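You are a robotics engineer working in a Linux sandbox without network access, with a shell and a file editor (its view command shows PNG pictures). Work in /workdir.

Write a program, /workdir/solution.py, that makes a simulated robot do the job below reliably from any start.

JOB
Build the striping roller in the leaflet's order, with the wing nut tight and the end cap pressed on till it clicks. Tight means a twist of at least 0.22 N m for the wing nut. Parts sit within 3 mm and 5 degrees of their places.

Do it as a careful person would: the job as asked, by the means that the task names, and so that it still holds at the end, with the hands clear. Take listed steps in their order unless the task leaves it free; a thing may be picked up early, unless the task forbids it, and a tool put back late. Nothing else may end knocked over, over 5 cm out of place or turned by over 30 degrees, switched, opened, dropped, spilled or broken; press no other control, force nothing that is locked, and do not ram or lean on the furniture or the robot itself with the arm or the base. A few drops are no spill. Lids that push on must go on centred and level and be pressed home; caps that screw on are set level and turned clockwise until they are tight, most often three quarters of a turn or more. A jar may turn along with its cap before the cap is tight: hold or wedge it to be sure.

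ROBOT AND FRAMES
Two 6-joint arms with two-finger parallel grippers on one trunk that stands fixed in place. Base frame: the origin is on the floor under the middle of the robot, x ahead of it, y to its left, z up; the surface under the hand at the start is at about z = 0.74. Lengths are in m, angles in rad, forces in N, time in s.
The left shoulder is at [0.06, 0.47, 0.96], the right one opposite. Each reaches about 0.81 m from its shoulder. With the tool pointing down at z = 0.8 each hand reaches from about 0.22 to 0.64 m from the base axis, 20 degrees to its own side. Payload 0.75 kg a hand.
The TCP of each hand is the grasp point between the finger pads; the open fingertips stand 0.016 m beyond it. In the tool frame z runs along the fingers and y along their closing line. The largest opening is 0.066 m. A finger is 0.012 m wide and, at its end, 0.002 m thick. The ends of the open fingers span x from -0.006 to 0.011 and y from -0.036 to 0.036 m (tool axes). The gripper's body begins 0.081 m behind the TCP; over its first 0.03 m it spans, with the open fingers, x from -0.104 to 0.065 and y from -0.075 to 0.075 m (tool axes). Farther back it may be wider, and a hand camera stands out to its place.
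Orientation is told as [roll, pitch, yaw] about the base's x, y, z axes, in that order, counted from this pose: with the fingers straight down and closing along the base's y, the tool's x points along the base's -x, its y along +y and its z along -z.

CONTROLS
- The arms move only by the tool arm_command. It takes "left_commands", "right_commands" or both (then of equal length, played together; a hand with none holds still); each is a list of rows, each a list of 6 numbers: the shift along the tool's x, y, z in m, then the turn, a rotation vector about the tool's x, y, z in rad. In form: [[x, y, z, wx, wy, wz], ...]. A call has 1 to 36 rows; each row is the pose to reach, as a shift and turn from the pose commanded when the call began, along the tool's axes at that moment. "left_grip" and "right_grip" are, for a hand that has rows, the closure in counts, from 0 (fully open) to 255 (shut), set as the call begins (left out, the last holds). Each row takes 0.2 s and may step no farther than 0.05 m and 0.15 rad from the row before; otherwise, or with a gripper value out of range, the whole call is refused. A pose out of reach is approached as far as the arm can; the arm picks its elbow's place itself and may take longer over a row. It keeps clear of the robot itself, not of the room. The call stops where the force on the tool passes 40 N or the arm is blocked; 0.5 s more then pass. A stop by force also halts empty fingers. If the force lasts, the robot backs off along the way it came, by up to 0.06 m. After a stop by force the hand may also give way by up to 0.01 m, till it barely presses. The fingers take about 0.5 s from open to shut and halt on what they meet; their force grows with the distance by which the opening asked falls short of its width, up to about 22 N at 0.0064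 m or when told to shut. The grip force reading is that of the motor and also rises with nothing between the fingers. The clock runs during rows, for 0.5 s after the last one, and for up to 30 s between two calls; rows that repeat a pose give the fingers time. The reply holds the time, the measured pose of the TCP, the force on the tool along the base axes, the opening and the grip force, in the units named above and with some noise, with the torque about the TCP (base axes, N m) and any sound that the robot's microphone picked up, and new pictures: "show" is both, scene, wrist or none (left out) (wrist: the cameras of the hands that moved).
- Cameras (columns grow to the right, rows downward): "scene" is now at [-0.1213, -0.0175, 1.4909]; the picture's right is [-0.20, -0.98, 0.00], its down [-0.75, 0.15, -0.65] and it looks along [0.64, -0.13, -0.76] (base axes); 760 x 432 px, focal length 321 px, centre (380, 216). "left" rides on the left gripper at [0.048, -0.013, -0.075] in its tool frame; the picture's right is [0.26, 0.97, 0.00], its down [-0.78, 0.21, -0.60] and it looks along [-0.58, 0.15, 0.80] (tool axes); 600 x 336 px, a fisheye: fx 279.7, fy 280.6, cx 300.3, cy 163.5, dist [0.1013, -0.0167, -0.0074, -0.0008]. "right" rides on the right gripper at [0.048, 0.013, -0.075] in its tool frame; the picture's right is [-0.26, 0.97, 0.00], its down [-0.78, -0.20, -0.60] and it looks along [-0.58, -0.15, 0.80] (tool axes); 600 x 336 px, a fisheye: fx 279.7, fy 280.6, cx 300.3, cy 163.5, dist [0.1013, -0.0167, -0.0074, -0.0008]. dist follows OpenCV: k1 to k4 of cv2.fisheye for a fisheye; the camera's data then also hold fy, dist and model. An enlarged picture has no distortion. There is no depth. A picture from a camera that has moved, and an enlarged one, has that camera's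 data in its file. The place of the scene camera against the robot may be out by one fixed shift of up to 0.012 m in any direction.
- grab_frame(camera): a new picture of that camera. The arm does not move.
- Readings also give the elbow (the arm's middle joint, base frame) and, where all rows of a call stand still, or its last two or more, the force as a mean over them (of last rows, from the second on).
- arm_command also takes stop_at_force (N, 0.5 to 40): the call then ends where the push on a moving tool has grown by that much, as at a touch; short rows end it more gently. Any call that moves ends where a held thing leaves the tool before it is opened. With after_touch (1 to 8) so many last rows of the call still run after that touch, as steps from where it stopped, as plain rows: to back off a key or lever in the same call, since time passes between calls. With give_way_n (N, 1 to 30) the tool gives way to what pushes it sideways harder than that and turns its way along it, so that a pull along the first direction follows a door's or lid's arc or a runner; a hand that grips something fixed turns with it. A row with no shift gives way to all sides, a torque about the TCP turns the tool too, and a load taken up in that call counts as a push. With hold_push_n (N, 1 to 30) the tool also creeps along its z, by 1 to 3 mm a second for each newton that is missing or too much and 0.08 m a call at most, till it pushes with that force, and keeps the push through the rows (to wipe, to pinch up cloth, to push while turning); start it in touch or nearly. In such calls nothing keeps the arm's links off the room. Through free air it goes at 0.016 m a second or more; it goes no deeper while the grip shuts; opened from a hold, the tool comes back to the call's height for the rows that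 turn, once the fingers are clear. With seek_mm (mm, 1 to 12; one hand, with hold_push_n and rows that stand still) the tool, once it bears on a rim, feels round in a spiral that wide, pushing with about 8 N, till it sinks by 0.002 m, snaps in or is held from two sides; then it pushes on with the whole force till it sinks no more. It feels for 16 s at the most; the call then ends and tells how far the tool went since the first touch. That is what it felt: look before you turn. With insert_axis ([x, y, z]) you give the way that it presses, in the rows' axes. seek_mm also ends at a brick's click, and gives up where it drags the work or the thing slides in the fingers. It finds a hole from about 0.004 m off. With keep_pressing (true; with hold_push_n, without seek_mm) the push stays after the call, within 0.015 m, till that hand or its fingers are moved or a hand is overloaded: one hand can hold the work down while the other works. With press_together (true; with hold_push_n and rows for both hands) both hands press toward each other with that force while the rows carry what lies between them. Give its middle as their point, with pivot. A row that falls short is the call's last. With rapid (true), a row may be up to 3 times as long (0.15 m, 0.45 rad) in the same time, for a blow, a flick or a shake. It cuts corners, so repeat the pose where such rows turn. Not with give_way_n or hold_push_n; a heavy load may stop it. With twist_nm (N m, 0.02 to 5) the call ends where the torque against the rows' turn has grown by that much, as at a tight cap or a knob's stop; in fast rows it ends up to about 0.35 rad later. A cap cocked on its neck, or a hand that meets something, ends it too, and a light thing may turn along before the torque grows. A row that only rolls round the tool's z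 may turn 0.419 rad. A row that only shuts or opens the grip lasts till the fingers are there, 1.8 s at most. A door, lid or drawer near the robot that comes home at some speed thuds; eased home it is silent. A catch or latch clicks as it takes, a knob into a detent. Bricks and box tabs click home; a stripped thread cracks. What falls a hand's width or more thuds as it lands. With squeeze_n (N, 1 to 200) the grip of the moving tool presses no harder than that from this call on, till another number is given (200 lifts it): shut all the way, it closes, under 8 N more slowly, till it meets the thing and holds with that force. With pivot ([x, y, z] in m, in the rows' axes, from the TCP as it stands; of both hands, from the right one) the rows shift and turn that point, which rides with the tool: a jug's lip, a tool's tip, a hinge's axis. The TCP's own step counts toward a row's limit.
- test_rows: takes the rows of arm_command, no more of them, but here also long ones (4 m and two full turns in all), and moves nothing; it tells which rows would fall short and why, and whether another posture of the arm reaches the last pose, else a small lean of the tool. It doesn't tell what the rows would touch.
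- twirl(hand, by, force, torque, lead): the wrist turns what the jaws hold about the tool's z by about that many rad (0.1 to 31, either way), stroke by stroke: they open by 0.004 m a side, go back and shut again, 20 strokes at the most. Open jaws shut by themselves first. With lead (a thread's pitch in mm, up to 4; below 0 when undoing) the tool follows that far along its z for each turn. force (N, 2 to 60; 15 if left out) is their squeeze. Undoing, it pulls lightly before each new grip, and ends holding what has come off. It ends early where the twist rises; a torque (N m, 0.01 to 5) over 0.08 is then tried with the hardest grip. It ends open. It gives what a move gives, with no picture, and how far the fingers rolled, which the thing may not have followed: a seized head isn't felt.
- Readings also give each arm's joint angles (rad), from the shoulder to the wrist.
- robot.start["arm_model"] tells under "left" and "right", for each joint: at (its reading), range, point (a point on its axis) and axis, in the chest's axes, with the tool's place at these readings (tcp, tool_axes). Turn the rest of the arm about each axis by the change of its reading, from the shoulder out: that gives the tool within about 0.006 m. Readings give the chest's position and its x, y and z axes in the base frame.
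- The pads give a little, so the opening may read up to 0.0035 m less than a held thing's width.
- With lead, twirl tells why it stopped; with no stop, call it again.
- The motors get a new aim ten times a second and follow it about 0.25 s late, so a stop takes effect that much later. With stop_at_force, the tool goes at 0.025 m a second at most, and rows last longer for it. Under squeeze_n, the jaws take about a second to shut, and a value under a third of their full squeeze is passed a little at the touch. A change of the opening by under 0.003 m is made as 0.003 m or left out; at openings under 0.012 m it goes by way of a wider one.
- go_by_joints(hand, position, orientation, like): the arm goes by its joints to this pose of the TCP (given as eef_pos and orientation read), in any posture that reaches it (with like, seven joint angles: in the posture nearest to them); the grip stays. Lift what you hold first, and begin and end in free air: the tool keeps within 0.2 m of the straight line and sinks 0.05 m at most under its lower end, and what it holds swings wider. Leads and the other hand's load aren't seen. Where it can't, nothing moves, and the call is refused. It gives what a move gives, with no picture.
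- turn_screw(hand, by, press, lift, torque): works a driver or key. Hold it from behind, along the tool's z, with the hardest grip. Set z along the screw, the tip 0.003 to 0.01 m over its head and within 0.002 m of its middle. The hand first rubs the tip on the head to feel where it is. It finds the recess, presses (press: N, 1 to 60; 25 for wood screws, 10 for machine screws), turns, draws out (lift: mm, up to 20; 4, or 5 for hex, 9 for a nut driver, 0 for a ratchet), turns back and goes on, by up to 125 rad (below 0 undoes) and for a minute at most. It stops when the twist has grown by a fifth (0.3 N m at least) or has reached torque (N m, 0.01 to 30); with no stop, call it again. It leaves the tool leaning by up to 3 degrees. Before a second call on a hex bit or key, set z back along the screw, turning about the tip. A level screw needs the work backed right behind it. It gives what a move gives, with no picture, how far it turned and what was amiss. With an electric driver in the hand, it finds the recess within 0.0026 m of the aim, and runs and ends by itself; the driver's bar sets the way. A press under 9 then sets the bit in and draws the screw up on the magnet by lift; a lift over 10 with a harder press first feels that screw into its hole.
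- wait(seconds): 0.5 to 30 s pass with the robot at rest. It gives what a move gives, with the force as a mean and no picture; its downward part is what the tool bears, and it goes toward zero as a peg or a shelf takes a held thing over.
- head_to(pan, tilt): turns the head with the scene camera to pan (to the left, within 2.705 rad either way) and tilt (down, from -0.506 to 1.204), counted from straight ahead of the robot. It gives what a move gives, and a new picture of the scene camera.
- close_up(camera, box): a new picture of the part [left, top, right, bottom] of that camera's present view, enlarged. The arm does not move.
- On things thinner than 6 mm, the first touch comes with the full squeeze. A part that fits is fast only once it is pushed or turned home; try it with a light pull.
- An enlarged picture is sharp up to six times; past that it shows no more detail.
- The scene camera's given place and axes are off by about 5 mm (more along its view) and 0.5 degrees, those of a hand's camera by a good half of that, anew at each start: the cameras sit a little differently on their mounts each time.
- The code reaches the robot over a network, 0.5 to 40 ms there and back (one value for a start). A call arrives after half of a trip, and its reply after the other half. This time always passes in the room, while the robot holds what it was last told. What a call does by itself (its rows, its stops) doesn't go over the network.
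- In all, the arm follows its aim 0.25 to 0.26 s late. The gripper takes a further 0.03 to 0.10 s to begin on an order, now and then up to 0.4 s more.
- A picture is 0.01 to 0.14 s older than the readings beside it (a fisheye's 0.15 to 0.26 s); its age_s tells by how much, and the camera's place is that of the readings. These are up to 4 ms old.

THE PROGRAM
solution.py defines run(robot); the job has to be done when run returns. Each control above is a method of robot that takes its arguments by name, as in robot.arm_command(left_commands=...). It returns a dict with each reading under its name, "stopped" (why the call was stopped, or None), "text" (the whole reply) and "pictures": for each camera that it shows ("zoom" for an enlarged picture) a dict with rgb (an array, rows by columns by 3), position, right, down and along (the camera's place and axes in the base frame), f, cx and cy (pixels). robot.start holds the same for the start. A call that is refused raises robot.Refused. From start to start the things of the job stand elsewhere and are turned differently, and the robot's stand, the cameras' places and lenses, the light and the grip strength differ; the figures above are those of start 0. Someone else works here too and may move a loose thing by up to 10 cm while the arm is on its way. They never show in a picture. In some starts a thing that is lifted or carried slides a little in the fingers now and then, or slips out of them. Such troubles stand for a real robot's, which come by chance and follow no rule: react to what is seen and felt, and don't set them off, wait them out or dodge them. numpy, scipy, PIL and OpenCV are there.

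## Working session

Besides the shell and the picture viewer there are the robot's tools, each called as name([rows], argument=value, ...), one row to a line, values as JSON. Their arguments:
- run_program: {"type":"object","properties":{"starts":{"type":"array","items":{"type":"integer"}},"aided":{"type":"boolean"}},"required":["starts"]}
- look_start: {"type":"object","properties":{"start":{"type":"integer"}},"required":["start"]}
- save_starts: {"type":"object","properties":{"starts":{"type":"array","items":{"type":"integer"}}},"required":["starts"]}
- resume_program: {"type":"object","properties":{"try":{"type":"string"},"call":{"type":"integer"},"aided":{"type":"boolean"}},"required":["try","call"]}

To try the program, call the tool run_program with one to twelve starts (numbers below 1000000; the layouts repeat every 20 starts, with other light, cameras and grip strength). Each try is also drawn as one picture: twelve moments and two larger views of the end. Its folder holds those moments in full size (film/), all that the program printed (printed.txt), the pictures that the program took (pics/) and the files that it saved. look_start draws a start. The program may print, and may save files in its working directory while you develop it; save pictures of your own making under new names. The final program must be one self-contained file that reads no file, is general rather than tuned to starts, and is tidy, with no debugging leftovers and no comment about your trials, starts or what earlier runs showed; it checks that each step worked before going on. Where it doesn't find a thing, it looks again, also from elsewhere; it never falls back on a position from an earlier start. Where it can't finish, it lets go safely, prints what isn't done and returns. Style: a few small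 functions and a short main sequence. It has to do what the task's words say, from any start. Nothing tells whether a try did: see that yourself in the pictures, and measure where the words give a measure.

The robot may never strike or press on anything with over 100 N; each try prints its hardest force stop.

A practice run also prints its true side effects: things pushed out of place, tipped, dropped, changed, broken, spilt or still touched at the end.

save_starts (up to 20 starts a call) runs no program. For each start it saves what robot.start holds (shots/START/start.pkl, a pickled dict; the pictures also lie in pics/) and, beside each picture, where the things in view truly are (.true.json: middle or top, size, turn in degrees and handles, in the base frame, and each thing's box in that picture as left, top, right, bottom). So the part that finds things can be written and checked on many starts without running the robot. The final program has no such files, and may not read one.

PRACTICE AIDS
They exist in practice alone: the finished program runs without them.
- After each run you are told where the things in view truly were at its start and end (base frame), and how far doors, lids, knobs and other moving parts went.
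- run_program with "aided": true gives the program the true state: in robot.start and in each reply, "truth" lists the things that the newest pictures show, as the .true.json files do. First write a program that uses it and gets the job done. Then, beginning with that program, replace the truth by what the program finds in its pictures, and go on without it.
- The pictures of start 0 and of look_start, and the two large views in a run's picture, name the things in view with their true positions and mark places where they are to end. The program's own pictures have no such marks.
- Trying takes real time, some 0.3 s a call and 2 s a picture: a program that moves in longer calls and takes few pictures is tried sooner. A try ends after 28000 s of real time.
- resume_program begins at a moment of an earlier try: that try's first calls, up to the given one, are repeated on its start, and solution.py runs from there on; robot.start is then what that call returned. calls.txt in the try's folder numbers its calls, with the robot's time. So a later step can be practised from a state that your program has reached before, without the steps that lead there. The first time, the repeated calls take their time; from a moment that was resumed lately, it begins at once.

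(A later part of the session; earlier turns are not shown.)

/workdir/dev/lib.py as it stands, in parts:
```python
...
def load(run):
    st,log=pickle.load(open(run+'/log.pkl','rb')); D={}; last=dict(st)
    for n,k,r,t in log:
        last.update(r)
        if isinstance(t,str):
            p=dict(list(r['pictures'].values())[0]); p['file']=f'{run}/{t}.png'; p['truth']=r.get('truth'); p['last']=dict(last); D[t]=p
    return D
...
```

```bash
cd /workdir; cat dev/trace.py; echo ------; cat /tmp/short.py; echo ------; cat /tmp/st2.py; echo; echo ------; cat /tmp/ed.py; echo -----; cat /tmp/calls.py; ls runs | tail -40; cat dev/fv.py
```

```text
# ======================= development overlay (not part of the final program)
import pickle, functools, time, builtins, traceback
np.set_printoptions(precision=4, suppress=True, linewidth=200)
LIMIT = [2600]
OUT = open('log.txt', 'w'); FITS = []; RB = []
def say(*a): builtins.print(*a, file=OUT, flush=True)
NM = {'narrow ring': 'narrow foam ring', 'wide ring': 'wide foam ring'}
class Log:
    def __init__(s, robot):
        s.r = robot; s.start = robot.start; s.Refused = robot.Refused; s.log = []; s.last = dict(robot.start)
    def __getattr__(s, n):
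        def f(**k):
            if s.last['clock'] > LIMIT[0]: raise TimeoutError('overlay limit')
            r = getattr(s.r, n)(**k)
            q = {a: b for a, b in r.items() if a != 'pictures'}
            q['pictures'] = {c: {a: b for a, b in p.items() if a != 'rgb'} for c, p in r.get('pictures', {}).items()}
            s.log.append((n, k, q, None)); s.last.update(r)
            if n in ('arm_command', 'go_by_joints'):
                t = [l for l in r['text'].split('\n') if not l.startswith(('left_', 'right_', 'chest', 'head', 'clock')) and 'joints allow' not in l]
                if t or r['stopped']: say('   >>', len(s.log), r['stopped'], t, r['right_contact_force'], r['right_wrist_torque'])
            return r
        return f
def tr(name, near=None):
    T = [t for t in RB[0].last.get('truth', []) if t['name'] == NM.get(name, name)]
    if not T: return ''
    t = min(T, key=lambda t: np.linalg.norm(np.array(t['centre']) - (near if near is not None else [0.605, -0.039, 0.95]))); return t['centre'], t['tilt'], t['yaw']
def mm(v): return np.round(np.array(v) * 1000, 1).tolist()
def stamp(): return '#%d t%.0f' % (len(RB[0].log), RB[0].last['clock'])
def traced(name, show, owner=None):
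    f = getattr(owner, name) if owner else globals()[name]
    def g(*a, **k):
        n = len(FITS)
        try: r = f(*a, **k)
        except Hitch as h:
            say(' ', stamp(), name, 'HITCH', h.args[0], 'fits', n, [round(float(x[2][0]), 2) for x in FITS[n:]][-6:]); raise
        say(' ', stamp(), name, 'f%d' % n, [round(float(x[2][0]), 2) for x in FITS[n:]][:8] if name not in ('pick', 'mount', 'thread') else '', *show(r, *a, **k)); return r
    setattr(owner, name, g) if owner else globals().__setitem__(name, g)
_init, _best = View.__init__, View.best
def init(s, p): _init(s, p); s.n = len(RB[0].log)
def best(s, shape, *a, **k):
    f = _best(s, shape, *a, **k); FITS.append((s.n, shape.edges((s.eye - f.at) @ f.axes)[0], tuple(f))); return f
View.__init__, View.best = init, best
_refine = View.refine
def refine(s, shape, first, stiffness):
    f = _refine(s, shape, first, stiffness)
    if np.ndim(stiffness): FITS.append((s.n, shape.edges((s.eye - f.at) @ f.axes)[0], tuple(f)))
    return f
View.refine = refine
def B(h): o = h.outward(h.at); return np.array([o, np.cross(UP, o), UP])
traced('find_fingers', lambda r, h: (h.side, mm(h.corner)), Hand)
traced('find_axle', lambda r, h, g, s: (h.side, mm(B(h) @ (h.axle.at - g)), B(h) @ h.axle.axes[:, 2]))
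traced('choose', lambda r, b, n, f: (n, r[1].side, r[0].at[:2], round(r[0].score, 2), 'room', mm(room(r[1], r[0].at, r[2])), len(r[2]) - len(b.frame)))
traced('free_spot', lambda r, b, o, *a: (r[:2], [mm(room(h, r, o)) for h in b.hands]))
traced('first_look', lambda r, h, t, tilt: (mm(r.at - t.at), r.axes[:, 2]))
traced('check_load', lambda r, h, n: (h.width, mm(B(h) @ (h.tip - h.held.at)), tr(n, h.at)))
traced('pick', lambda r, h, t, *a: ([round(float(x[2][0]), 2) for x in FITS[-7:]],))
traced('put', lambda r, h, at, *a: (mm(h.at - at - 0.07 * UP),))
traced('axle_in', lambda r, v, a, *b: (mm(r.at - a.at),))
traced('gauge', lambda r, b, n, bd: ('e', mm(B(b.right)[:2] @ r[0]), 'gap', mm(r[1]), 'lean', np.round(np.degrees(B(b.right)[:2] @ r[2]), 1).tolist(), tr(n)))
traced('depth_on_axle', lambda r, b, n: (r and mm(r), mm(b.bare), tr(n)))
traced('start_nut', lambda r, h: (RB[0].last['right_contact_force'],))
traced('grip_again', lambda r, h, n, d: (h.width, RB[0].last['right_contact_force']))
traced('see_nut', lambda r, h, at, w: (mm(B(h) @ (r[0] - at)), 'tip', mm(B(h) @ (h.tip - r[0])), 'wings %.0f' % r[1], 'gap', mm(r[2]), tr('wing nut')))
traced('sweep', lambda r, h, t, a, b, *c, **k: ('%.0f -> %.0f' % (a, b), h.width, RB[0].last['right_contact_force'], RB[0].last['right_wrist_torque']))
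traced('push', lambda r, h, f: (np.round(f), h.at, RB[0].last['right_contact_force']), Arm)
traced('recover', lambda r, h: (h.side,))
BENCH = []
def state(b):
    return {h.side: {k: v for k, v in h.__dict__.items() if k not in ('robot', 'camera', 'linkage')} for h in b.hands}, {k: v for k, v in b.__dict__.items() if k not in ('robot', 'left', 'right', 'hands')}
def plain(x):
    if isinstance(x, Fit): return ('Fit', *x)
    if isinstance(x, Thing): return ('Thing', *x)
    if isinstance(x, dict): return {k: plain(v) for k, v in x.items()}
    if isinstance(x, (list, tuple)): return type(x)(plain(v) for v in x)
    return x
POINTS = {}
def checkpoint(label, b):
    POINTS[len(RB[0].log)] = label, pickle.dumps(plain(state(b))); say('POINT', label, stamp())
_mount, _tighten = mount, tighten
def mount(b, name): checkpoint(name, b); _mount(b, name)
def tighten(b): checkpoint('tighten', b); _tighten(b)
_run = run
def run(robot):
    rb = Log(robot); RB.append(rb)
    try: globals().get('main', _run)(rb)
    except Exception: say(traceback.format_exc()); builtins.print(traceback.format_exc()[-600:])
    finally:
        st = {a: b for a, b in rb.start.items() if a != 'pictures'}
        st['cameras'] = {c: {a: (b.shape if a == 'rgb' else b) for a, b in p.items()} for c, p in rb.start['pictures'].items()}
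        pickle.dump((st, rb.log), open('log.pkl', 'wb')); pickle.dump(FITS, open('fits.pkl', 'wb')); pickle.dump(POINTS, open('points.pkl', 'wb'))
------
KEYS = {18: [0.3498, -0.043, 1.0311], 19: [0.2818, -0.0616, 1.0669], 20: [0.2759, -0.0847, 1.0948], 21: [0.2823, -0.0567, 1.079], 22: [0.2828, -0.0535, 1.0517], 23: [0.2853, -0.0415, 1.0658], 24: [0.3485, -0.0568, 1.0314], 25: [0.3441, -0.0769, 1.0313], 26: [0.2767, -0.0806, 1.0878], 27: [0.3496, -0.0469, 1.0308], 28: [0.3446, -0.0733, 1.0312], 29: [0.349, -0.0501, 1.0309]}
def main(rb):
    global LEAN, SWING, TWIST
    s = min(KEYS, key=lambda s: np.linalg.norm(np.array(KEYS[s]) - rb.start['right_eef_pos']))
    LEAN, SWING, TWIST = [(50, 38, 0.3), (50, 38, 0.45), (50, 38, 0.7), (50, 38, 0.45), (50, 38, 0.3), (53, 42, 0.55)][s % 6]
    say('VARIANT', s, LEAN, SWING, TWIST); _run(rb)
class Enough(Exception): pass
SEATED = []; _see = see_nut; _tg = tighten
def see_nut(*a):
    r = _see(*a)
    if r[2] < 0.0003: SEATED.append(1)
    if len(SEATED) > 26: raise Enough
    return r
def tighten(b):
    try: _tg(b)
    except Enough: say('ENOUGH')
------
import re,glob,sys,numpy as np
for f in sorted(glob.glob('runs/03[258]_*/log.txt')):
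    s=open(f).read()
    if 'POINT tighten' not in s: continue
    a,b=s.rsplit('POINT tighten',1); b=b.split('POINT end cap')[0]
    g=re.findall(r'gauge .*gap (\S+) .*\(\[(.*?)\], (\S+), (\S+)\)',a)[-1]; G=float(g[3])
    prev=None; tot=0; pend=None; rows=[]
    for l in b.split('\n'):
        m=re.search(r'#(\d+) t(\d+) see_nut f\d+ .*tip (\[.*?\]) wings (\S+) gap (\S+) \(\[.*, (\S+)\], \S+ (\S+)\)',l)
        if m:
            y=float(m[7]); d=0 if prev is None else (prev-y+90)%360-90; tot+=d
            if prev is None: first=y
            prev=y
            if pend: rows.append((*pend,d,tot-2160)); pend=None
            cur=(int(m[1]),eval(m[3]),float(m[4]),y); continue
        m=re.search(r'sweep f\d+ \[\] (\S+) -> (\S+) (\S+) (\[.*?\]) (\[.*?\])',l)
        if m and float(m[3])<0.06: pend=((cur[3]-38.3-float(m[1])+45)%180-45,float(m[1])-float(m[2]),float(m[3])*1000,eval(m[5])[2])
    if not rows or rows[-1][-1]<-200 and max(r[-1] for r in rows)<-200: continue
    free=[r for r in rows if r[-1]<-150 and r[2]<20]
    print(f[5:-8],'gauge',G,g[0],g[1][-5:],'first',first,'free hub %.2f+-%.2f'%(np.mean([r[3] for r in free]),np.std([r[3] for r in free])),'lost %.1f'%np.median([r[1]-r[4] for r in free]))
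    print('     ',' | '.join('th%.0f s%.0f t%.0f w%.0f: %.2f @%.0f'%(r[0],r[1],r[4],r[2],r[3],r[5]) for r in [r for r in rows if r[-1]>-110][:6]))

------
def sub(p,old,new,count=1):
    s=open(p).read(); assert old in s,(p,old); open(p,'w').write(s.replace(old,new,count))
def between(p,a,b,new):
    s=open(p).read(); i=s.index(a); j=s.index(b,i); open(p,'w').write(s[:i]+new+s[j:])
-----
import pickle,sys,numpy as np
np.set_printoptions(precision=1,suppress=True,linewidth=200)
st,log=pickle.load(open('runs/'+sys.argv[1]+'/log.pkl','rb'))
side=sys.argv[4] if len(sys.argv)>4 else 'right'; name=sys.argv[5] if len(sys.argv)>5 else 'wing nut'
for i in range(int(sys.argv[2])-1,int(sys.argv[3])):
    n,k,r,_=log[i]
    if n=='close_up': 
        T=[t for t in r.get('truth',[]) if t['name']==name]
        print(i+1,n,k['camera'],[(t['centre'],t['yaw'],t['tilt']) for t in T]); continue
    print(i+1,n,{a:(len(b) if 'commands' in a else b) for a,b in k.items() if a not in('like','position','orientation')},r['clock'],r['stopped'] or '')
    print('    ',1000*np.array(r[side+'_eef_pos']),np.degrees(r[side+'_orientation']),r[side+'_gripper_width'],r[side+'_gripper_force'],r[side+'_contact_force'],r[side+'_wrist_torque'], np.degrees(r[side+'_joint angles']))
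030_start7
031_start1
031_start4
031_start7
032_start1
032_start2
032_start7
033_start1
033_start2
033_start5
033_start7
034_start1
034_start2
034_start3
034_start5
034_start7
034_start8
035_start10
035_start11
035_start12
035_start13
035_start14
035_start15
035_start16
035_start17
037_start18
037_start19
037_start20
038_start18
038_start19
038_start20
038_start21
038_start22
038_start23
038_start24
038_start25
038_start26
038_start27
038_start28
038_start29
"""python3 dev/fv.py RUN 'sel' [size] [pad] : sheet of fits -> /tmp/sheet.png"""
import sys, pickle, glob, json, os, numpy as np, cv2
def load_lib():
    g = {}
    exec(''.join(open(f).read() for f in sorted(glob.glob('/workdir/src/*.py'))), g); return g
import functools
@functools.lru_cache(None)
def logs(run): return pickle.load(open(run + '/log.pkl', 'rb'))
@functools.lru_cache(None)
def index(run):
    st, log = logs(run)
    files = [f for f in sorted(glob.glob(run + '/pics/*.png'), key=lambda f: int(os.path.basename(f).split('_')[0])) if '/000_' not in f]
    calls = [(i + 1, p) for i, (n, k, r, t) in enumerate(log) for p in r['pictures'].values()]
    if len(files) != len(calls): print('pics', len(files), len(calls))
    return {n: dict(p, file=f) for (n, p), f in zip(calls, files)}
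def picture(run, n):
    p = dict(index(run)[n]); f = p['file']; p['position'] = np.array(p['position']); p['rgb'] = cv2.imread(f)[..., ::-1].copy(); return p
def pix(p, pts):
    d = (pts - p['position']) @ np.array([p['right'], p['down'], p['along']]).T
    return np.array([p['cx'], p['cy']]) + p['f'] * d[:, :2] / d[:, 2:]
def tile(p, pts, label, size, pad, dots=True):
    u = pix(p, pts); c = (u.max(0) + u.min(0)) / 2; h = np.ptp(u, axis=0).max() / 2 * pad; s = size / 2 / h
    im = cv2.warpAffine(p['rgb'], np.array([[s, 0, size / 2 - s * c[0]], [0, s, size / 2 - s * c[1]]]), (size, size), flags=cv2.INTER_AREA if s < 1 else cv2.INTER_LINEAR)
    if dots:
        for q in (u - c) * s + size / 2: cv2.circle(im, (int(q[0] * 4), int(q[1] * 4)), 3, (255, 0, 255), -1, cv2.LINE_AA, 2)
    cv2.putText(im, label, (3, 12), 0, 0.42, (0, 0, 0), 3); cv2.putText(im, label, (3, 12), 0, 0.42, (255, 255, 0), 1); return im
def sheet(tiles, cols, out='/tmp/sheet.png'):
    tiles = tiles + [0 * tiles[0]] * (-len(tiles) % cols)
    cv2.imwrite(out, np.vstack([np.hstack(tiles[i:i + cols]) for i in range(0, len(tiles), cols)])[..., ::-1])
if __name__ == '__main__':
    run = sys.argv[1]; F = pickle.load(open(run + '/fits.pkl', 'rb')); sel = eval('np.r_[%s]' % sys.argv[2])
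    size = int(sys.argv[3]) if len(sys.argv) > 3 else 230; pad = float(sys.argv[4]) if len(sys.argv) > 4 else 1.8
    T = [tile(picture(run, F[i][0]), F[i][2][1] + F[i][1] @ F[i][2][2].T, f'{i} #{F[i][0]} {F[i][2][0]:.2f}', size, pad) for i in sel if i < len(F)]
    sheet(T, min(len(T), 1400 // size))
```

```bash
cd /workdir; python3 /tmp/st2.py; ls runs/032_start1 runs/038_start18; ls /tmp/src_* 2>/dev/null; cat runs/038_start25/printed.txt | tail -30
```

```text
032_start1 gauge 39.0 -9.5 0.927 first 44.0 free hub 0.12+-0.02 lost 0.5
      th95 s66 t66 w41: 0.13 @-56 | th29 s66 t56 w18: 0.78 @0 | th-21 s60 t0 w18: 0.89 @0 | th-27 s66 t0 w18: 0.93 @0 | th-26 s65 t0 w18: 0.93 @0 | th-27 s66 t0 w18: 0.88 @0
032_start7 gauge 35.0 -10.1 0.926 first 36.0 free hub 0.17+-0.01 lost 0.0
      th93 s66 t69 w41: 0.14 @-59 | th24 s66 t60 w17: 0.82 @1 | th-17 s47 t0 w17: 0.84 @1 | th-23 s53 t0 w17: 0.76 @1 | th-23 s53 t0 w17: 0.79 @1 | th-23 s53 t0 w17: 0.84 @1
035_start11 gauge 58.0 -9.2 0.926 first 58.0 free hub 0.14+-0.03 lost -1.5
      th-21 s45 t44 w16: 0.11 @-107 | th94 s66 t65 w40: 0.15 @-42 | th29 s66 t70 w16: 0.40 @28 | th-22 s47 t13 w4: 0.49 @41 | th-20 s32 t0 w16: 0.09 @41
035_start12 gauge 58.0 -9.2 0.926 first 58.0 free hub 0.14+-0.02 lost -2.0
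      th-21 s45 t45 w16: 0.12 @-106 | th93 s66 t65 w40: 0.08 @-41 | th28 s66 t67 w16: 0.42 @26 | th-20 s47 t0 w16: 0.35 @26 | th-19 s46 t0 w16: 0.37 @26 | th-19 s46 t1 w16: 0.33 @27
035_start13 gauge 42.0 -7.0 0.929 first 42.0 free hub 0.11+-0.04 lost -2.0
      th93 s66 t67 w40: 0.12 @-55 | th26 s66 t67 w16: 0.36 @12 | th-18 s43 t12 w16: 0.16 @24 | th-18 s31 t0 w7: 0.07 @24 | th-18 s31 t3 w4: 0.49 @27 | th-18 s28 t3 w6: 0.18 @30
035_start15 gauge 36.0 -10.1 0.926 first 36.0 free hub 0.13+-0.02 lost -2.0
      th92 s66 t68 w40: 0.15 @-59 | th24 s66 t68 w16: 0.31 @9 | th-21 s43 t13 w16: 0.14 @22 | th-21 s30 t0 w16: 0.16 @22 | th-21 s30 t0 w16: 0.14 @22 | th-21 s30 t3 w3: 0.45 @25
035_start17 gauge 55.0 -8.1 0.928 first 55.0 free hub 0.11+-0.02 lost -3.0
      th95 s66 t64 w40: 0.15 @-47 | th31 s66 t70 w16: 0.31 @23 | th-21 s48 t10 w16: 0.11 @33 | th-16 s33 t0 w16: 0.11 @33 | th-18 s35 t7 w4: 0.46 @40 | th-18 s28 t2 w3: 0.29 @42
038_start18 gauge 32.0 -10.4 0.921 first -3.0 free hub 0.14+-0.02 lost 0.0
      th87 s76 t75 w40: 0.11 @-91 | th12 s76 t64 w16: 0.20 @-27 | th-13 s37 t29 w17: 0.27 @2 | th99 s76 t6 w16: 0.34 @8 | th-15 s38 t29 w17: 0.32 @3 | th-15 s45 t40 w16: 0.32 @7
038_start20 gauge 28.0 -9.5 0.927 first -9.0 free hub 0.15+-0.03 lost -2.0
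      th88 s76 t75 w40: 0.16 @-98 | th13 s76 t64 w16: 0.16 @-34 | th-10 s35 t41 w16: 0.25 @7 | th94 s76 t7 w16: 0.21 @8
038_start22 gauge 18.0 -5.9  0.93 first -17.0 free hub 0.17+-0.04 lost 4.0
      th83 s76 t74 w41: 0.18 @-102 | th9 s76 t62 w16: 0.18 @-40 | th-16 s39 t37 w16: 0.33 @-3
038_start25 gauge 35.0 -10.5 0.926 first -1.0 free hub 0.14+-0.03 lost -2.0
      th85 s76 t76 w41: 0.13 @-86 | th9 s76 t63 w16: 0.12 @-23 | th-15 s37 t36 w16: 0.29 @13 | th-17 s18 t18 w16: 0.28 @16 | th-18 s21 t20 w16: 0.23 @16 | th-17 s23 t24 w16: 0.26 @17
038_start26 gauge 26.0 -7.4 0.928 first -12.0 free hub 0.15+-0.02 lost 2.5
      th85 s76 t76 w40: 0.17 @-97 | th9 s76 t62 w16: 0.15 @-35 | th-13 s36 t39 w16: 0.22 @4 | th87 s75 t3 w16: -0.17 @9 | th83 s76 t0 w16: -0.10 @9 | th88 s46 t-28 w16: 0.28 @6
038_start27 gauge 28.0 -11.7 0.925 first -9.0 free hub 0.16+-0.04 lost 1.0
      th89 s70 t73 w40: 0.17 @-95 | th10 s76 t65 w16: 0.19 @-30 | th-15 s36 t38 w16: 0.32 @8 | th-14 s17 t17 w16: 0.27 @5 | th90 s76 t5 w16: 0.33 @10 | th-15 s17 t16 w16: 0.28 @5
038_start29 gauge 16.0 -3.4 0.933 first -20.0 free hub 0.14+-0.02 lost -2.0
      th13 s84 t77 w16: 0.08 @-36 | th-13 s33 t35 w16: 0.23 @-1 | th85 s80 t6 w16: 0.25 @5 | th86 s70 t-1 w16: 0.08 @7 | th81 s77 t3 w17: -0.24 @9 | th84 s71 t-2 w16: 0.06 @7
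runs/032_start1:
calls.txt
film
film.png
fits.pkl
log.pkl
log.txt
pics
points.pkl
printed.txt
solution.py

runs/038_start18:
calls.txt
film
film.png
fits.pkl
log.pkl
log.txt
pics
points.pkl
printed.txt
solution.py
a_shapes.py
b_view.py
c_scene.py
d_arm.py
e_hand.py
f_fetch.py
g_mount.py
h_nut.py
i_run.py
The roller is built.
```

```bash
cd /workdir; awk '/the wing nut$/,/the job$/' runs/032_start1/solution.py | head -150; grep -n "POINT tighten" runs/032_start1/log.txt; 
```

```text
STEEP = 5  # the left hand's lean when it has to turn the wing nut
CARRY_Z = BOARD_Z + AXLE_HEIGHT + 0.045
UP = np.array([0.0, 0.0, 1.0])


class Hitch(Exception):
    """A step went wrong and may be tried again."""


class Stop(Hitch):
    """A move ended early; the second argument holds the robot's words."""


class Missing(Hitch):
    """A hand did not find the thing in the second argument."""


def unit(v):
    return v / np.linalg.norm(v, axis=-1, keepdims=True)


def turn(vector):
    return Rotation.from_rotvec(vector).as_matrix()


def rotvec(matrix):
    return Rotation.from_matrix(matrix).as_rotvec()


def wrap(angle):
    """The angle of a line, between -90 and 90 degrees."""
    return (angle + 90) % 180 - 90


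def heading(v):
    return np.degrees(np.arctan2(v[1], v[0]))


def distance_to(points, a, b):
    """From the points to the line that runs from a to b."""
    share = np.clip((points - a) @ (b - a) / ((b - a) @ (b - a) + 1e-12), 0, 1)
    return np.linalg.norm(points - a - share[..., None] * (b - a), axis=-1)


# ---------------------------------------------------------------------------------------- shapes
# A shape gives points and tangents of the edges that an eye sees. Shapes are drawn up in mm.

def segments(lines, count):
    lines = np.array(lines, float) / 1000
    share = (np.arange(count)[:, None] + 0.5) / count
    points = np.vstack([a + (b - a) * share for a, b in lines])
    return points, np.repeat(unit(lines[:, 1] - lines[:, 0]), count, axis=0)


class Wire:
    """Edges that do not depend on the point of view."""

    def __init__(self, points, tangents):
        self.points, self.tangents = points, tangents

    def edges(self, eye):
        return self.points, self.tangents


class Turned:
    """A round part: its side from z to z, and its front arcs and whole circles as (radius, z)."""

    def __init__(self, radius, side, arcs=(), circles=()):
        self.radius, self.side, self.arcs, self.circles = radius, side, arcs, circles

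    def edges(self, eye):
        facing = np.arctan2(eye[1], eye[0])
        half = np.arccos(min(0.99, self.radius / 1000 / np.hypot(*eye[:2])))
        sides = [[(self.radius * np.cos(a), self.radius * np.sin(a), z) for z in self.side]
                 for a in (facing - half, facing + half)]
        pieces = [segments(sides, int(8 + 0.6 * np.ptp(self.side)))]
        for span, curves in ((half, self.arcs), (np.pi, self.circles)):
            for r, z in curves:
                count = int(8 + 2.2 * span * r ** 0.75)
                a = facing + span * ((2 * np.arange(count) + 1) / count - 1)
                pieces.append((np.c_[r * np.cos(a), r * np.sin(a), np.full(count, z)] / 1000,
                               np.c_[-np.sin(a), np.cos(a), 0 * a]))
        return [np.vstack(column) for column in zip(*pieces)]


class WingNut(Turned):
    """A hub with two wings along x; hub, wings and axle hide each other."""
    WING = [(9, 2), (13.4, 3.1), (20.6, 11), (19.7, 17), (13, 17), (7.9, 10.2)]

    def edges(self, eye):
        lines = [[(end * r, face, z) for r, z in pair]
                 for end in (-1, 1) for face in (-2.1, 2.1) for pair in zip(self.WING, self.WING[1:])]
        points, tangents = (np.vstack(pair) for pair in zip(super().edges(eye), segments(lines, 4)))
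        rays = 1000 * points + unit(eye - points) * np.arange(0.8, 30)[:, None, None]
        x, y, z = np.abs(rays[..., 0]), np.abs(rays[..., 1]), rays[..., 2]
        hub = (np.hypot(x, y) < 8.6) & (z > 0.3) & (z < 9.9)
        axle = (np.hypot(x, y) < 4) & (z < 20)
        wings = (y < 1.9) & (x < 20) & (z > np.maximum(2.4, 1.1 * x - 11.2)) & (z < np.minimum(16.6, 1.33 * x - 0.8))
        seen = ~(hub | axle | wings).any(axis=0)
        return points[seen], tangents[seen]


def ring(radius, height, chamfer, hub=()):
    return Turned(radius, (chamfer, height - chamfer),
                  arcs=[(radius, height - chamfer), (radius, chamfer), (radius - chamfer, 0)],
                  circles=[(radius - chamfer, height), (4.4, height - 0.6), *((r, height) for r in hub)])


def rod(length, with_tip=True):
    """The top of the axle, with its origin at the tip."""
    tip = ([(4, -1.7), (4, -26)][:1 + (length > 0.026)], [(3, 0)]) if with_tip else ()
    return Turned(4, (-1000 * min(length, 0.06), -1.7), *tip)


# The ends of the open fingers in tool axes, from the middle between their lower corners.
FINGERS = Wire(*segments([[(x, side * (33 + y), z) for x, y, z in line] for side in (-1, 1) for line in (
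    [(0, 1.5, 0), (1, 8.5, -11)], [(0, 0, 0), (-9.7, 0, -0.2)], [(-9.7, 0, -0.2), (-15, 1.3, -13.8)])], 12))

# Colours are logarithms of red, green and blue against those of the board.
WHITE, HOLE, GREEN = (0.03, 0.13, 0.38), (-0.6, -0.5, -0.3), (-1.07, -0.61, -0.53)
Part = namedtuple("Part", "radius height colour shape")
PARTS = {
    "end disc": Part(0.017, 0.008, WHITE, ring(17, 8, 0.7)),
    "narrow ring": Part(0.023, 0.011, (0.02, -0.02, -0.35), ring(23, 11, 1.5, hub=[11.4])),
    "wide ring": Part(0.023, 0.026, (-0.65, -0.27, 0.19), ring(23, 26, 1.5, hub=[11.4])),
    "short spacer": Part(0.012, 0.009, (-1.03, -0.94, -0.74), ring(12, 9, 0.7)),
    "long spacer": Part(0.012, 0.016, (-0.14, -0.61, -0.48), ring(12, 16, 0.7)),
    "wing nut": Part(0.009, 0.0102, (-0.44, -0.39, -0.21),
                     WingNut(9, (0.8, 9.5), [(9, 9.5), (9, 0.8)], [(8.3, 10.2), (5, 10.2)])),
    "end cap": Part(0.008, 0.0136, (0.01, -0.24, -0.47), Turned(8, (0.5, 13.6), [(8, 13.6), (8, 8.7), (8, 0.4)])),
}


def span_of(name):
    return 0.021 if name == "wing nut" else PARTS[name].radius


# -------------------------------------------------------------------------------------- pictures

Fit = namedtuple("Fit", "score at axes")  # score: about the share of the edges that were found
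FREE, STIFF = 0.002, 0.04  # how firmly a fit keeps to the turn that it began with


class View:
    """An enlarged picture, in which shapes are fitted to edges."""

    def __init__(self, picture):
        self.eye = np.array(picture["position"])
        self.axes = np.array([picture["right"], picture["down"], picture["along"]])
        self.focal, self.centre = picture["f"], np.array([picture["cx"], picture["cy"]])
24:POINT tighten #96 t151
```

```bash
cd /workdir; awk '/POINT tighten/,0' runs/032_start1/log.txt | tail -60 | cut -c1-260
```

```text
  #1012 t3159 sweep f1205 [] -33 -> 32 0.066 [-13.0, -6.5, -0.7] [-0.03, -0.12, -0.15]
  #1013 t3159 see_nut f1205 [0.72, 0.58, 0.45, 0.16] [-0.2, -0.3, 0.2] tip [-1.0, -4.4, 0.7] wings 3 gap 8.6 ([0.606, -0.039, 0.908], 0, 44.0)
  #1014 t3166 sweep f1209 [] 32 -> -33 0.0185 [-4.8, -9.5, -1.5] [0.39, 0.01, 1.24]
  #1015 t3170 sweep f1209 [] -33 -> 33 0.066 [-13.9, -6.1, 0.2] [-0.06, -0.17, -0.1]
  #1016 t3170 see_nut f1209 [0.71, 0.69, 0.34, 0.16] [0.1, -0.2, -0.3] tip [-0.8, -3.3, 0.7] wings 3 gap 8.0 ([0.606, -0.039, 0.908], 0, 44.0)
  #1017 t3177 sweep f1213 [] 33 -> -33 0.0185 [-5.6, -10.3, 0.1] [0.43, -0.05, 0.95]
  #1018 t3181 sweep f1213 [] -33 -> 32 0.066 [-13.9, -6.5, -0.7] [-0.02, -0.15, -0.11]
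  #1019 t3181 see_nut f1213 [0.73, 0.41, 0.4, 0.16] [0.2, -0.6, -0.5] tip [-1.0, -4.1, 1.2] wings 3 gap -1.7 ([0.607, -0.04, 0.908], 0, 44.0)
  #1020 t3188 sweep f1217 [] 32 -> -33 0.0185 [-5.9, -9.4, 0.5] [0.47, 0.0, 0.97]
  #1021 t3192 sweep f1217 [] -33 -> 33 0.066 [-13.4, -5.0, -0.5] [0.01, -0.18, -0.14]
  #1022 t3192 see_nut f1217 [0.73, 0.58, 0.46, 0.15] [-0.0, -0.1, 0.6] tip [-0.8, -3.9, 0.3] wings 3 gap 3.0 ([0.606, -0.039, 0.908], 0, 44.0)
  #1023 t3198 sweep f1221 [] 33 -> -33 0.0185 [-7.2, -11.2, -0.3] [0.46, -0.08, 1.04]
  #1024 t3202 sweep f1221 [] -33 -> 32 0.066 [-13.7, -7.4, -0.3] [-0.05, -0.18, -0.12]
  #1025 t3202 see_nut f1221 [0.72, 0.56, 0.4, 0.16] [0.0, 0.3, 0.2] tip [-0.9, -4.4, 2.1] wings 3 gap -2.8 ([0.606, -0.039, 0.908], 0, 44.0)
  #1026 t3209 sweep f1225 [] 32 -> -33 0.0175 [-6.2, -10.5, 0.3] [0.33, 0.09, 1.18]
  #1027 t3213 sweep f1225 [] -33 -> 32 0.066 [-13.0, -5.7, -0.5] [-0.04, -0.16, -0.14]
  #1028 t3213 see_nut f1225 [0.73, 0.62, 0.39, 0.15] [0.4, -0.3, -0.4] tip [-1.6, -3.6, 1.7] wings 3 gap -1.7 ([0.607, -0.039, 0.908], 0, 44.0)
  #1029 t3220 sweep f1229 [] 32 -> -33 0.0185 [2.8, 0.4, 1.1] [0.29, 0.15, 0.86]
  #1030 t3224 sweep f1229 [] -33 -> 32 0.066 [-8.5, -4.3, 0.3] [-0.05, -0.15, -0.1]
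  #1031 t3224 see_nut f1229 [0.71, 0.58, 0.42, 0.14] [0.1, 0.2, 0.9] tip [-0.5, -3.4, 0.1] wings 3 gap 3.3 ([0.607, -0.039, 0.908], 0, 44.0)
  #1032 t3230 sweep f1233 [] 32 -> -33 0.0185 [-4.1, -9.6, 0.1] [0.42, 0.08, 1.15]
  #1033 t3234 sweep f1233 [] -33 -> 33 0.066 [-13.3, -6.6, -0.1] [0.01, -0.12, -0.14]
  #1034 t3234 see_nut f1233 [0.73, 0.55, 0.47, 0.17] [-0.0, 0.2, -0.3] tip [-0.8, -4.2, 1.7] wings 3 gap -2.9 ([0.607, -0.039, 0.908], 0, 44.0)
  #1035 t3241 sweep f1237 [] 33 -> -33 0.0175 [-5.7, -10.1, 0.0] [0.32, 0.09, 1.15]
  #1036 t3245 sweep f1237 [] -33 -> 32 0.066 [-14.0, -6.9, 0.7] [-0.02, -0.19, -0.14]
  #1037 t3245 see_nut f1237 [0.71, 0.69, 0.34, 0.16] [0.0, -0.2, -0.2] tip [-1.1, -3.6, 1.4] wings 3 gap -1.9 ([0.607, -0.039, 0.908], 0, 44.0)
  #1038 t3251 sweep f1241 [] 32 -> -33 0.0182 [-5.9, -10.3, 0.4] [0.49, -0.07, 1.17]
  #1039 t3255 sweep f1241 [] -33 -> 33 0.066 [-13.3, -5.9, -0.2] [-0.02, -0.15, -0.12]
  #1040 t3255 see_nut f1241 [0.7, 0.65, 0.44, 0.15] [-0.4, -0.3, 0.1] tip [-0.5, -3.6, 0.8] wings 3 gap -2.1 ([0.607, -0.039, 0.908], 0, 44.0)
  #1041 t3263 sweep f1245 [] 33 -> -33 0.0185 [-7.2, -9.6, -0.7] [0.46, -0.01, 0.95]
  #1042 t3267 sweep f1245 [] -33 -> 33 0.066 [-14.0, -7.0, -0.6] [-0.07, -0.15, -0.13]
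  #1043 t3267 see_nut f1245 [0.73, 0.6, 0.44, 0.17] [0.3, -0.0, -0.0] tip [-1.5, -4.7, 0.8] wings 3 gap -0.1 ([0.606, -0.039, 0.908], 0, 44.0)
  #1044 t3274 sweep f1249 [] 33 -> -33 0.0185 [-7.9, -11.3, 0.2] [0.47, -0.09, 0.88]
  #1045 t3278 sweep f1249 [] -33 -> 32 0.066 [-14.2, -7.5, 0.8] [-0.03, -0.17, -0.12]
  #1046 t3278 see_nut f1249 [0.69, 0.55, 0.43, 0.16] [-0.1, -0.3, 0.2] tip [-0.8, -4.1, 1.3] wings 3 gap -2.4 ([0.607, -0.04, 0.908], 0, 44.0)
  #1047 t3284 sweep f1253 [] 32 -> -33 0.0178 [-1.8, -5.9, 0.8] [0.16, 0.22, 1.06]
  #1048 t3288 sweep f1253 [] -33 -> 33 0.0657 [-11.3, -5.3, 0.6] [0.06, -0.08, -0.11]
  #1049 t3288 see_nut f1253 [0.7, 0.62, 0.46, 0.17] [0.1, -0.1, -0.4] tip [-0.1, -3.1, 2.5] wings 3 gap -2.6 ([0.606, -0.039, 0.908], 0, 44.0)
  #1050 t3295 sweep f1257 [] 33 -> -33 0.0172 [-1.5, -4.7, 0.8] [0.12, -0.01, 0.85]
  #1051 t3299 sweep f1257 [] -33 -> 33 0.066 [-13.5, -6.0, -0.2] [-0.01, -0.19, -0.13]
  #1052 t3299 see_nut f1257 [0.72, 0.57, 0.34, 0.16] [0.1, 0.7, 0.0] tip [-1.4, -4.2, 1.0] wings 3 gap 7.9 ([0.606, -0.039, 0.908], 0, 44.0)
  #1053 t3306 sweep f1261 [] 33 -> -33 0.0185 [-4.4, -7.5, 0.8] [0.42, 0.01, 0.95]
  #1054 t3310 sweep f1261 [] -33 -> 32 0.066 [-11.3, -5.6, 0.4] [-0.02, -0.16, -0.16]
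  #1055 t3310 see_nut f1261 [0.72, 0.55, 0.4, 0.15] [-0.1, -0.7, -0.2] tip [0.4, -2.8, 1.1] wings 3 gap -0.9 ([0.607, -0.04, 0.908], 0, 44.0)
  #1056 t3317 sweep f1265 [] 32 -> -33 0.0185 [-9.1, -10.9, 0.0] [0.43, 0.0, 0.99]
  #1057 t3321 sweep f1265 [] -33 -> 32 0.066 [-14.3, -6.7, -0.3] [-0.05, -0.16, -0.1]
  #1058 t3321 see_nut f1265 [0.73, 0.62, 0.32, 0.16] [-0.2, -0.3, 0.8] tip [-0.5, -2.9, 0.3] wings 3 gap 0.3 ([0.607, -0.04, 0.908], 0, 44.0)
  #1059 t3328 sweep f1269 [] 32 -> -33 0.0185 [-7.8, -11.4, -0.4] [0.48, -0.1, 0.97]
  #1060 t3332 sweep f1269 [] -33 -> 32 0.066 [-13.6, -6.5, -0.1] [-0.02, -0.15, -0.11]
  #1061 t3332 see_nut f1269 [0.71, 0.59, 0.46, 0.16] [0.1, -0.0, -0.6] tip [-0.8, -3.7, 0.6] wings 3 gap 3.6 ([0.607, -0.039, 0.908], 0, 44.0)
  #1062 t3339 sweep f1273 [] 32 -> -33 0.0185 [-7.3, -11.0, -0.2] [0.52, -0.08, 0.97]
  #1063 t3343 sweep f1273 [] -33 -> 32 0.066 [-14.3, -7.0, -0.2] [-0.02, -0.19, -0.15]
  #1064 t3343 see_nut f1273 [0.71, 0.58, 0.48, 0.16] [0.0, -0.1, 0.0] tip [-1.5, -4.3, 0.7] wings 3 gap 3.4 ([0.606, -0.039, 0.908], 0, 44.0)
  #1065 t3351 sweep f1277 [] 32 -> -33 0.0188 [-9.0, -10.4, -0.4] [0.42, -0.21, 0.93]
  #1066 t3354 sweep f1277 [] -33 -> 32 0.066 [-14.1, -7.2, -1.2] [-0.01, -0.16, -0.13]
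  #1067 t3354 see_nut f1277 [0.7, 0.44, 0.44, 0.15] [0.5, 0.6, 0.2] tip [-0.6, -3.4, 0.7] wings 3 gap -1.1 ([0.607, -0.039, 0.908], 0, 44.0)
  #1068 t3362 sweep f1281 [] 32 -> -33 0.0182 [-1.3, -5.3, 0.1] [0.38, 0.16, 1.21]
  #1072 t3370 recover f1281 [] right
  #1076 t3375 recover f1281 [] left
  #1080 t3380 recover f1281 [] right
```

```bash
cd /workdir; sed 's/03\[258\]_/03[0-4]_/' /tmp/st2.py > /tmp/st3.py; python3 /tmp/st3.py 2>&1 | cut -c1-330; grep -c POINT runs/03[0-5]_*/log.txt; python3 - <<'E'
import pickle
st,log=pickle.load(open('/workdir/runs/038_start25/log.pkl','rb'))
for n,k,r,_ in log[::-1]:
    T=[t for t in r.get('truth',[]) if t['name'] in('wing nut','end cap')]
    if len(T)>1: print(r['truth']); break
E
```

```text
032_start1 gauge 39.0 -9.5 0.927 first 44.0 free hub 0.12+-0.02 lost 0.5
      th95 s66 t66 w41: 0.13 @-56 | th29 s66 t56 w18: 0.78 @0 | th-21 s60 t0 w18: 0.89 @0 | th-27 s66 t0 w18: 0.93 @0 | th-26 s65 t0 w18: 0.93 @0 | th-27 s66 t0 w18: 0.88 @0
032_start7 gauge 35.0 -10.1 0.926 first 36.0 free hub 0.17+-0.01 lost 0.0
      th93 s66 t69 w41: 0.14 @-59 | th24 s66 t60 w17: 0.82 @1 | th-17 s47 t0 w17: 0.84 @1 | th-23 s53 t0 w17: 0.76 @1 | th-23 s53 t0 w17: 0.79 @1 | th-23 s53 t0 w17: 0.84 @1
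runs/030_start1/log.txt:0
runs/030_start2/log.txt:0
runs/030_start4/log.txt:0
runs/030_start5/log.txt:0
runs/030_start6/log.txt:0
runs/030_start7/log.txt:0
runs/031_start1/log.txt:3
runs/031_start4/log.txt:3
runs/031_start7/log.txt:0
runs/032_start1/log.txt:2
runs/032_start2/log.txt:1
runs/032_start7/log.txt:2
runs/033_start1/log.txt:1
runs/033_start2/log.txt:1
runs/033_start5/log.txt:1
runs/033_start7/log.txt:1
runs/034_start1/log.txt:1
runs/034_start2/log.txt:1
runs/034_start3/log.txt:1
runs/034_start5/log.txt:1
runs/034_start7/log.txt:1
runs/034_start8/log.txt:1
runs/035_start10/log.txt:13
runs/035_start11/log.txt:14
runs/035_start12/log.txt:13
runs/035_start13/log.txt:13
runs/035_start14/log.txt:6
runs/035_start15/log.txt:13
runs/035_start16/log.txt:5
runs/035_start17/log.txt:13
[{'name': 'end disc', 'centre': [0.604, -0.038, 0.896], 'size': [0.034, 0.034, 0.008], 'yaw': -172.0, 'tilt': 0, 'foot_top_z': [0.892, 0.9]}, {'name': 'narrow foam ring', 'centre': [0.604, -0.038, 0.866], 'size': [0.046, 0.046, 0.011], 'yaw': -167.0, 'tilt': 0, 'foot_top_z': [0.861, 0.872]}, {'name': 'short spacer', 'centre': [0.605, -0.039, 0.787], 'size': [0.024, 0.024, 0.009], 'yaw': 174.0, 'tilt': 0, 'foot_top_z': [0.783, 0.792]}, {'name': 'narrow foam ring', 'centre': [0.604, -0.038, 0.886], 'size': [0.046, 0.046, 0.011], 'yaw': 163.0, 'tilt': 0, 'foot_top_z': [0.881, 0.892]}, {'name': 'long spacer', 'centre': [0.604, -0.038, 0.853], 'size': [0.024, 0.024, 0.016], 'yaw': -152.0, 'tilt': 0, 'foot_top_z': [0.845, 0.861]}, {'name': 'wide foam ring', 'centre': [0.604, -0.038, 0.832], 'size': [0.046, 0.046, 0.026], 'yaw': -150.0, 'tilt': 0, 'foot_top_z': [0.819, 0.845]}, {'name': 'long spacer', 'centre': [0.605, -0.038, 0.811], 'size': [0.024, 0.024, 0.016], 'yaw': -152.0, 'tilt': 0, 'foot_top_z':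 [0.803, 0.819]}, {'name': 'narrow foam ring', 'centre': [0.605, -0.038, 0.777], 'size': [0.046, 0.046, 0.011], 'yaw': -132.0, 'tilt': 0, 'foot_top_z': [0.772, 0.783]}, {'name': 'short spacer', 'centre': [0.604, -0.038, 0.876], 'size': [0.024, 0.024, 0.009], 'yaw': 172.0, 'tilt': 0, 'foot_top_z': [0.872, 0.881]}, {'name': 'narrow foam ring', 'centre': [0.605, -0.038, 0.797], 'size': [0.046, 0.046, 0.011], 'yaw': 163.0, 'tilt': 0, 'foot_top_z': [0.792, 0.803]}, {'name': 'end disc', 'centre': [0.605, -0.038, 0.768], 'size': [0.034, 0.034, 0.008], 'yaw': -170.0, 'tilt': 0, 'foot_top_z': [0.764, 0.772]}, {'name': 'wing nut', 'centre': [0.604, -0.038, 0.908], 'size': [0.042, 0.018, 0.017], 'yaw': 7.0, 'tilt': 0, 'foot_top_z': [0.9, 0.917]}, {'name': 'end cap', 'centre': [0.604, -0.038, 0.926], 'size': [0.016, 0.016, 0.016], 'yaw': -158.0, 'tilt': 0, 'foot_top_z': [0.918, 0.934]}, {'name': 'striped cloth', 'centre': [0.644, -0.595, 0.766], 'corners': [[0.777, -0.5, 0.741], [0.534, -0.61, 0.744], [0.538, -0.693, 0.755], [0.797, -0.53, 0.744]], 'top_z': 0.82, 'own_corners': [[0.602, -0.541, 0.741], [0.556, -0.676, 0.741], [0.563, -0.645, 0.797], [0.777, -0.5, 0.741]], 'lies_open': 0.18}, {'name': 'roller frame', 'centre': [0.542, -0.102, 0.84], 'size': [0.198, 0.026, 0.175], 'yaw': -135.0, 'tilt': 0, 'foot_top_z': [0.752, 0.927]}]
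```

```bash
cd /workdir; sed -e 's/\[:6\]))/[:40]))/' -e 's/03\[258\]_\*/03[58]_*/' /tmp/st2.py > /tmp/st3.py; python3 /tmp/st3.py | sed 's/ | /\n        /g' | awk '/^038_start(29|27|18|25)/,/^038_start(20|26|28)/' | head -150
```

```text
038_start18 gauge 32.0 -10.4 0.921 first -3.0 free hub 0.14+-0.02 lost 0.0
      th87 s76 t75 w40: 0.11 @-91
        th12 s76 t64 w16: 0.20 @-27
        th-13 s37 t29 w17: 0.27 @2
        th99 s76 t6 w16: 0.34 @8
        th-15 s38 t29 w17: 0.32 @3
        th-15 s45 t40 w16: 0.32 @7
        th-16 s39 t28 w17: 0.30 @2
        th-15 s67 t59 w17: 0.29 @4
        th-15 s46 t38 w17: 0.28 @4
        th-16 s44 t33 w17: 0.32 @2
038_start20 gauge 28.0 -9.5 0.927 first -9.0 free hub 0.15+-0.03 lost -2.0
038_start25 gauge 35.0 -10.5 0.926 first -1.0 free hub 0.14+-0.03 lost -2.0
      th85 s76 t76 w41: 0.13 @-86
        th9 s76 t63 w16: 0.12 @-23
        th-15 s37 t36 w16: 0.29 @13
        th-17 s18 t18 w16: 0.28 @16
        th-18 s21 t20 w16: 0.23 @16
        th-17 s23 t24 w16: 0.26 @17
        th-17 s24 t24 w16: 0.23 @16
        th87 s76 t0 w16: 0.29 @16
038_start26 gauge 26.0 -7.4 0.928 first -12.0 free hub 0.15+-0.02 lost 2.5
038_start27 gauge 28.0 -11.7 0.925 first -9.0 free hub 0.16+-0.04 lost 1.0
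      th89 s70 t73 w40: 0.17 @-95
        th10 s76 t65 w16: 0.19 @-30
        th-15 s36 t38 w16: 0.32 @8
        th-14 s17 t17 w16: 0.27 @5
        th90 s76 t5 w16: 0.33 @10
        th-15 s17 t16 w16: 0.28 @5
        th86 s64 t-34 w3: 0.26 @-13
038_start29 gauge 16.0 -3.4 0.933 first -20.0 free hub 0.14+-0.02 lost -2.0
      th13 s84 t77 w16: 0.08 @-36
        th-13 s33 t35 w16: 0.23 @-1
        th85 s80 t6 w16: 0.25 @5
        th86 s70 t-1 w16: 0.08 @7
        th81 s77 t3 w17: -0.24 @9
        th84 s71 t-2 w16: 0.06 @7
        th73 s84 t100 w25: 0.26 @107
        th-14 s71 t0 w7: 0.18 @107
        th-15 s72 t0 w7: 0.18 @107
        th-15 s72 t0 w7: 0.19 @107
```

```bash
cd /workdir; cat > /tmp/yaws.py <<'E'
import pickle,sys
run=sys.argv[1]
st,log=pickle.load(open('/workdir/runs/'+run+'/log.pkl','rb'))
P=pickle.load(open('/workdir/runs/'+run+'/points.pkl','rb'))
a=[k for k,v in P.items() if v[0]=='tighten'][0]
last=None
for i,(n,k,r,_) in enumerate(log):
    if i<a: continue
    T=[t for t in r.get('truth',[]) if abs(t['centre'][0]-0.605)<0.01 and abs(t['centre'][1]+0.039)<0.01 or t['name']=='roller frame']
    if n=='close_up' and k['camera']=='right':
        T.sort(key=lambda t:-t['centre'][2])
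        s=' | '.join('%s %s %.0f %s'%(t['name'][:6],t['centre'][2],t['yaw'],t['tilt']) for t in T[:5])
        if s!=last: print(i+1,r['clock'] if 'clock' in r else '',s)
        last=s
E
python3 /tmp/yaws.py 038_start29 | tail -32; python3 /tmp/yaws.py 035_start11 | tail -14
```

```text
1169  wing n 0.911 169 0 | end di 0.895 -141 0 | narrow 0.886 177 0 | short  0.876 -171 0 | narrow 0.866 -171 0
1172  wing n 0.911 84 0 | end di 0.895 -136 0 | narrow 0.886 178 0 | short  0.876 -171 0 | narrow 0.866 -171 0
1176  wing n 0.911 2 0 | end di 0.896 -136 0 | narrow 0.886 178 0 | short  0.876 -171 0 | narrow 0.866 -171 0
1526  wing n 0.911 -24 0 | end di 0.896 -135 0 | narrow 0.886 179 0 | short  0.876 -171 0 | narrow 0.866 -171 0
1532  wing n 0.91 -93 0 | end di 0.896 -128 0 | narrow 0.886 -178 0 | short  0.876 -169 0 | narrow 0.866 -168 0
1535  wing n 0.91 -163 0 | end di 0.896 -130 0 | narrow 0.886 -178 0 | short  0.876 -169 0 | narrow 0.866 -168 0
1540  wing n 0.91 157 0 | end di 0.896 -131 0 | narrow 0.886 -178 0 | short  0.876 -169 0 | narrow 0.866 -168 0
1543  wing n 0.91 73 0 | end di 0.896 -132 0 | narrow 0.886 -178 0 | short  0.876 -168 0 | narrow 0.866 -168 0
1546  wing n 0.909 -13 0 | end di 0.896 -131 0 | narrow 0.886 -179 0 | short  0.876 -169 0 | narrow 0.866 -168 0
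1549  wing n 0.909 -98 0 | end di 0.896 -134 0 | narrow 0.886 179 0 | short  0.876 -170 0 | narrow 0.866 -168 0
1552  wing n 0.909 178 0 | end di 0.896 -134 0 | narrow 0.886 179 0 | short  0.876 -170 0 | narrow 0.866 -168 0
1555  wing n 0.909 93 0 | end di 0.896 -134 0 | narrow 0.886 179 0 | short  0.876 -170 0 | narrow 0.866 -168 0
1558  wing n 0.908 16 0 | end di 0.896 -135 0 | narrow 0.886 179 0 | short  0.876 -170 0 | narrow 0.866 -168 0
1563  wing n 0.908 -19 0 | end di 0.896 -135 0 | narrow 0.886 178 0 | short  0.876 -171 0 | narrow 0.866 -169 0
1566  wing n 0.908 -25 0 | end di 0.896 -135 0 | narrow 0.886 178 0 | short  0.876 -171 0 | narrow 0.866 -169 0
1572  wing n 0.908 -56 0 | end di 0.896 -135 0 | narrow 0.886 178 0 | short  0.876 -170 0 | narrow 0.866 -168 0
1582  wing n 0.908 -28 0 | end di 0.896 -135 0 | narrow 0.886 179 0 | short  0.876 -170 0 | narrow 0.866 -168 0
1588  wing n 0.908 -27 0 | end di 0.896 -135 0 | narrow 0.886 178 0 | short  0.876 -171 0 | narrow 0.866 -169 0
1596  wing n 0.908 -26 0 | end di 0.896 -135 0 | narrow 0.886 178 0 | short  0.876 -171 0 | narrow 0.866 -169 0
1601  wing n 0.908 -29 0 | end di 0.896 -135 0 | narrow 0.886 178 0 | short  0.876 -170 0 | narrow 0.866 -168 0
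1606  wing n 0.908 -27 0 | end di 0.896 -135 0 | narrow 0.886 178 0 | short  0.876 -171 0 | narrow 0.866 -169 0
1609  wing n 0.908 -127 0 | end di 0.896 -136 0 | narrow 0.886 177 0 | short  0.876 -171 0 | narrow 0.866 -169 0
1614  wing n 0.908 -127 0 | end di 0.896 -136 0 | narrow 0.886 178 0 | short  0.876 -171 0 | narrow 0.866 -169 0
1619  wing n 0.908 -127 0 | end di 0.896 -136 0 | narrow 0.886 177 0 | short  0.876 -171 0 | narrow 0.866 -169 0
1624  wing n 0.908 -127 0 | end di 0.896 -136 0 | narrow 0.886 178 0 | short  0.876 -171 0 | narrow 0.866 -169 0
1650  end ca 0.965 -153 1 | wing n 0.908 -127 0 | end di 0.896 -136 0 | narrow 0.886 178 0 | short  0.876 -171 0
1654  end ca 0.945 -154 4 | wing n 0.908 -127 0 | end di 0.896 -136 0 | narrow 0.886 178 0 | short  0.876 -171 0
1657  end ca 0.942 -153 1 | wing n 0.908 -127 0 | end di 0.896 -136 0 | narrow 0.886 178 0 | short  0.876 -171 0
1666  end ca 0.928 -153 1 | wing n 0.908 -127 0 | end di 0.896 -136 0 | narrow 0.886 178 0 | short  0.876 -171 0
1675  end ca 0.927 -153 0 | wing n 0.908 -127 0 | end di 0.896 -136 0 | narrow 0.886 178 0 | short  0.876 -171 0
1689  end ca 0.928 -166 0 | wing n 0.908 -126 0 | end di 0.896 -136 0 | narrow 0.886 178 0 | short  0.876 -171 0
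1713  end ca 0.928 -160 0 | wing n 0.908 -126 0 | end di 0.896 -136 0 | narrow 0.886 178 0 | short  0.876 -171 0
1252  wing n 0.909 -82 0 | end di 0.896 -165 0 | narrow 0.886 -165 0 | short  0.876 -167 0 | narrow 0.866 -169 0
1255  wing n 0.909 -151 0 | end di 0.896 -165 0 | narrow 0.886 -165 0 | short  0.876 -167 0 | narrow 0.866 -169 0
1258  wing n 0.909 165 0 | end di 0.896 -165 0 | narrow 0.886 -165 0 | short  0.876 -167 0 | narrow 0.866 -169 0
1261  wing n 0.908 100 0 | end di 0.896 -165 0 | narrow 0.886 -165 0 | short  0.876 -167 0 | narrow 0.866 -169 0
1264  wing n 0.908 30 0 | end di 0.896 -166 0 | narrow 0.886 -166 0 | short  0.876 -168 0 | narrow 0.866 -170 0
1267  wing n 0.908 17 0 | end di 0.896 -166 0 | narrow 0.886 -166 0 | short  0.876 -167 0 | narrow 0.866 -170 0
1284  wing n 0.908 12 0 | end di 0.896 -166 0 | narrow 0.886 -166 0 | short  0.876 -168 0 | narrow 0.866 -170 0
1297  end ca 0.965 -152 0 | wing n 0.908 12 0 | end di 0.896 -166 0 | narrow 0.886 -166 0 | short  0.876 -168 0
1301  end ca 0.947 -153 3 | wing n 0.908 12 0 | end di 0.896 -166 0 | narrow 0.886 -166 0 | short  0.876 -168 0
1304  end ca 0.943 -152 0 | wing n 0.908 12 0 | end di 0.896 -166 0 | narrow 0.886 -166 0 | short  0.876 -168 0
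1312  end ca 0.935 -152 0 | wing n 0.908 12 0 | end di 0.896 -166 0 | narrow 0.886 -166 0 | short  0.876 -168 0
1317  end ca 0.938 -152 0 | wing n 0.908 12 0 | end di 0.896 -166 0 | narrow 0.886 -166 0 | short  0.876 -168 0
1323  end ca 0.927 -152 0 | wing n 0.908 12 0 | end di 0.896 -166 0 | narrow 0.886 -166 0 | short  0.876 -168 0
1332  end ca 0.928 -156 0 | wing n 0.908 12 0 | end di 0.896 -166 0 | narrow 0.886 -166 0 | short  0.876 -168 0
```

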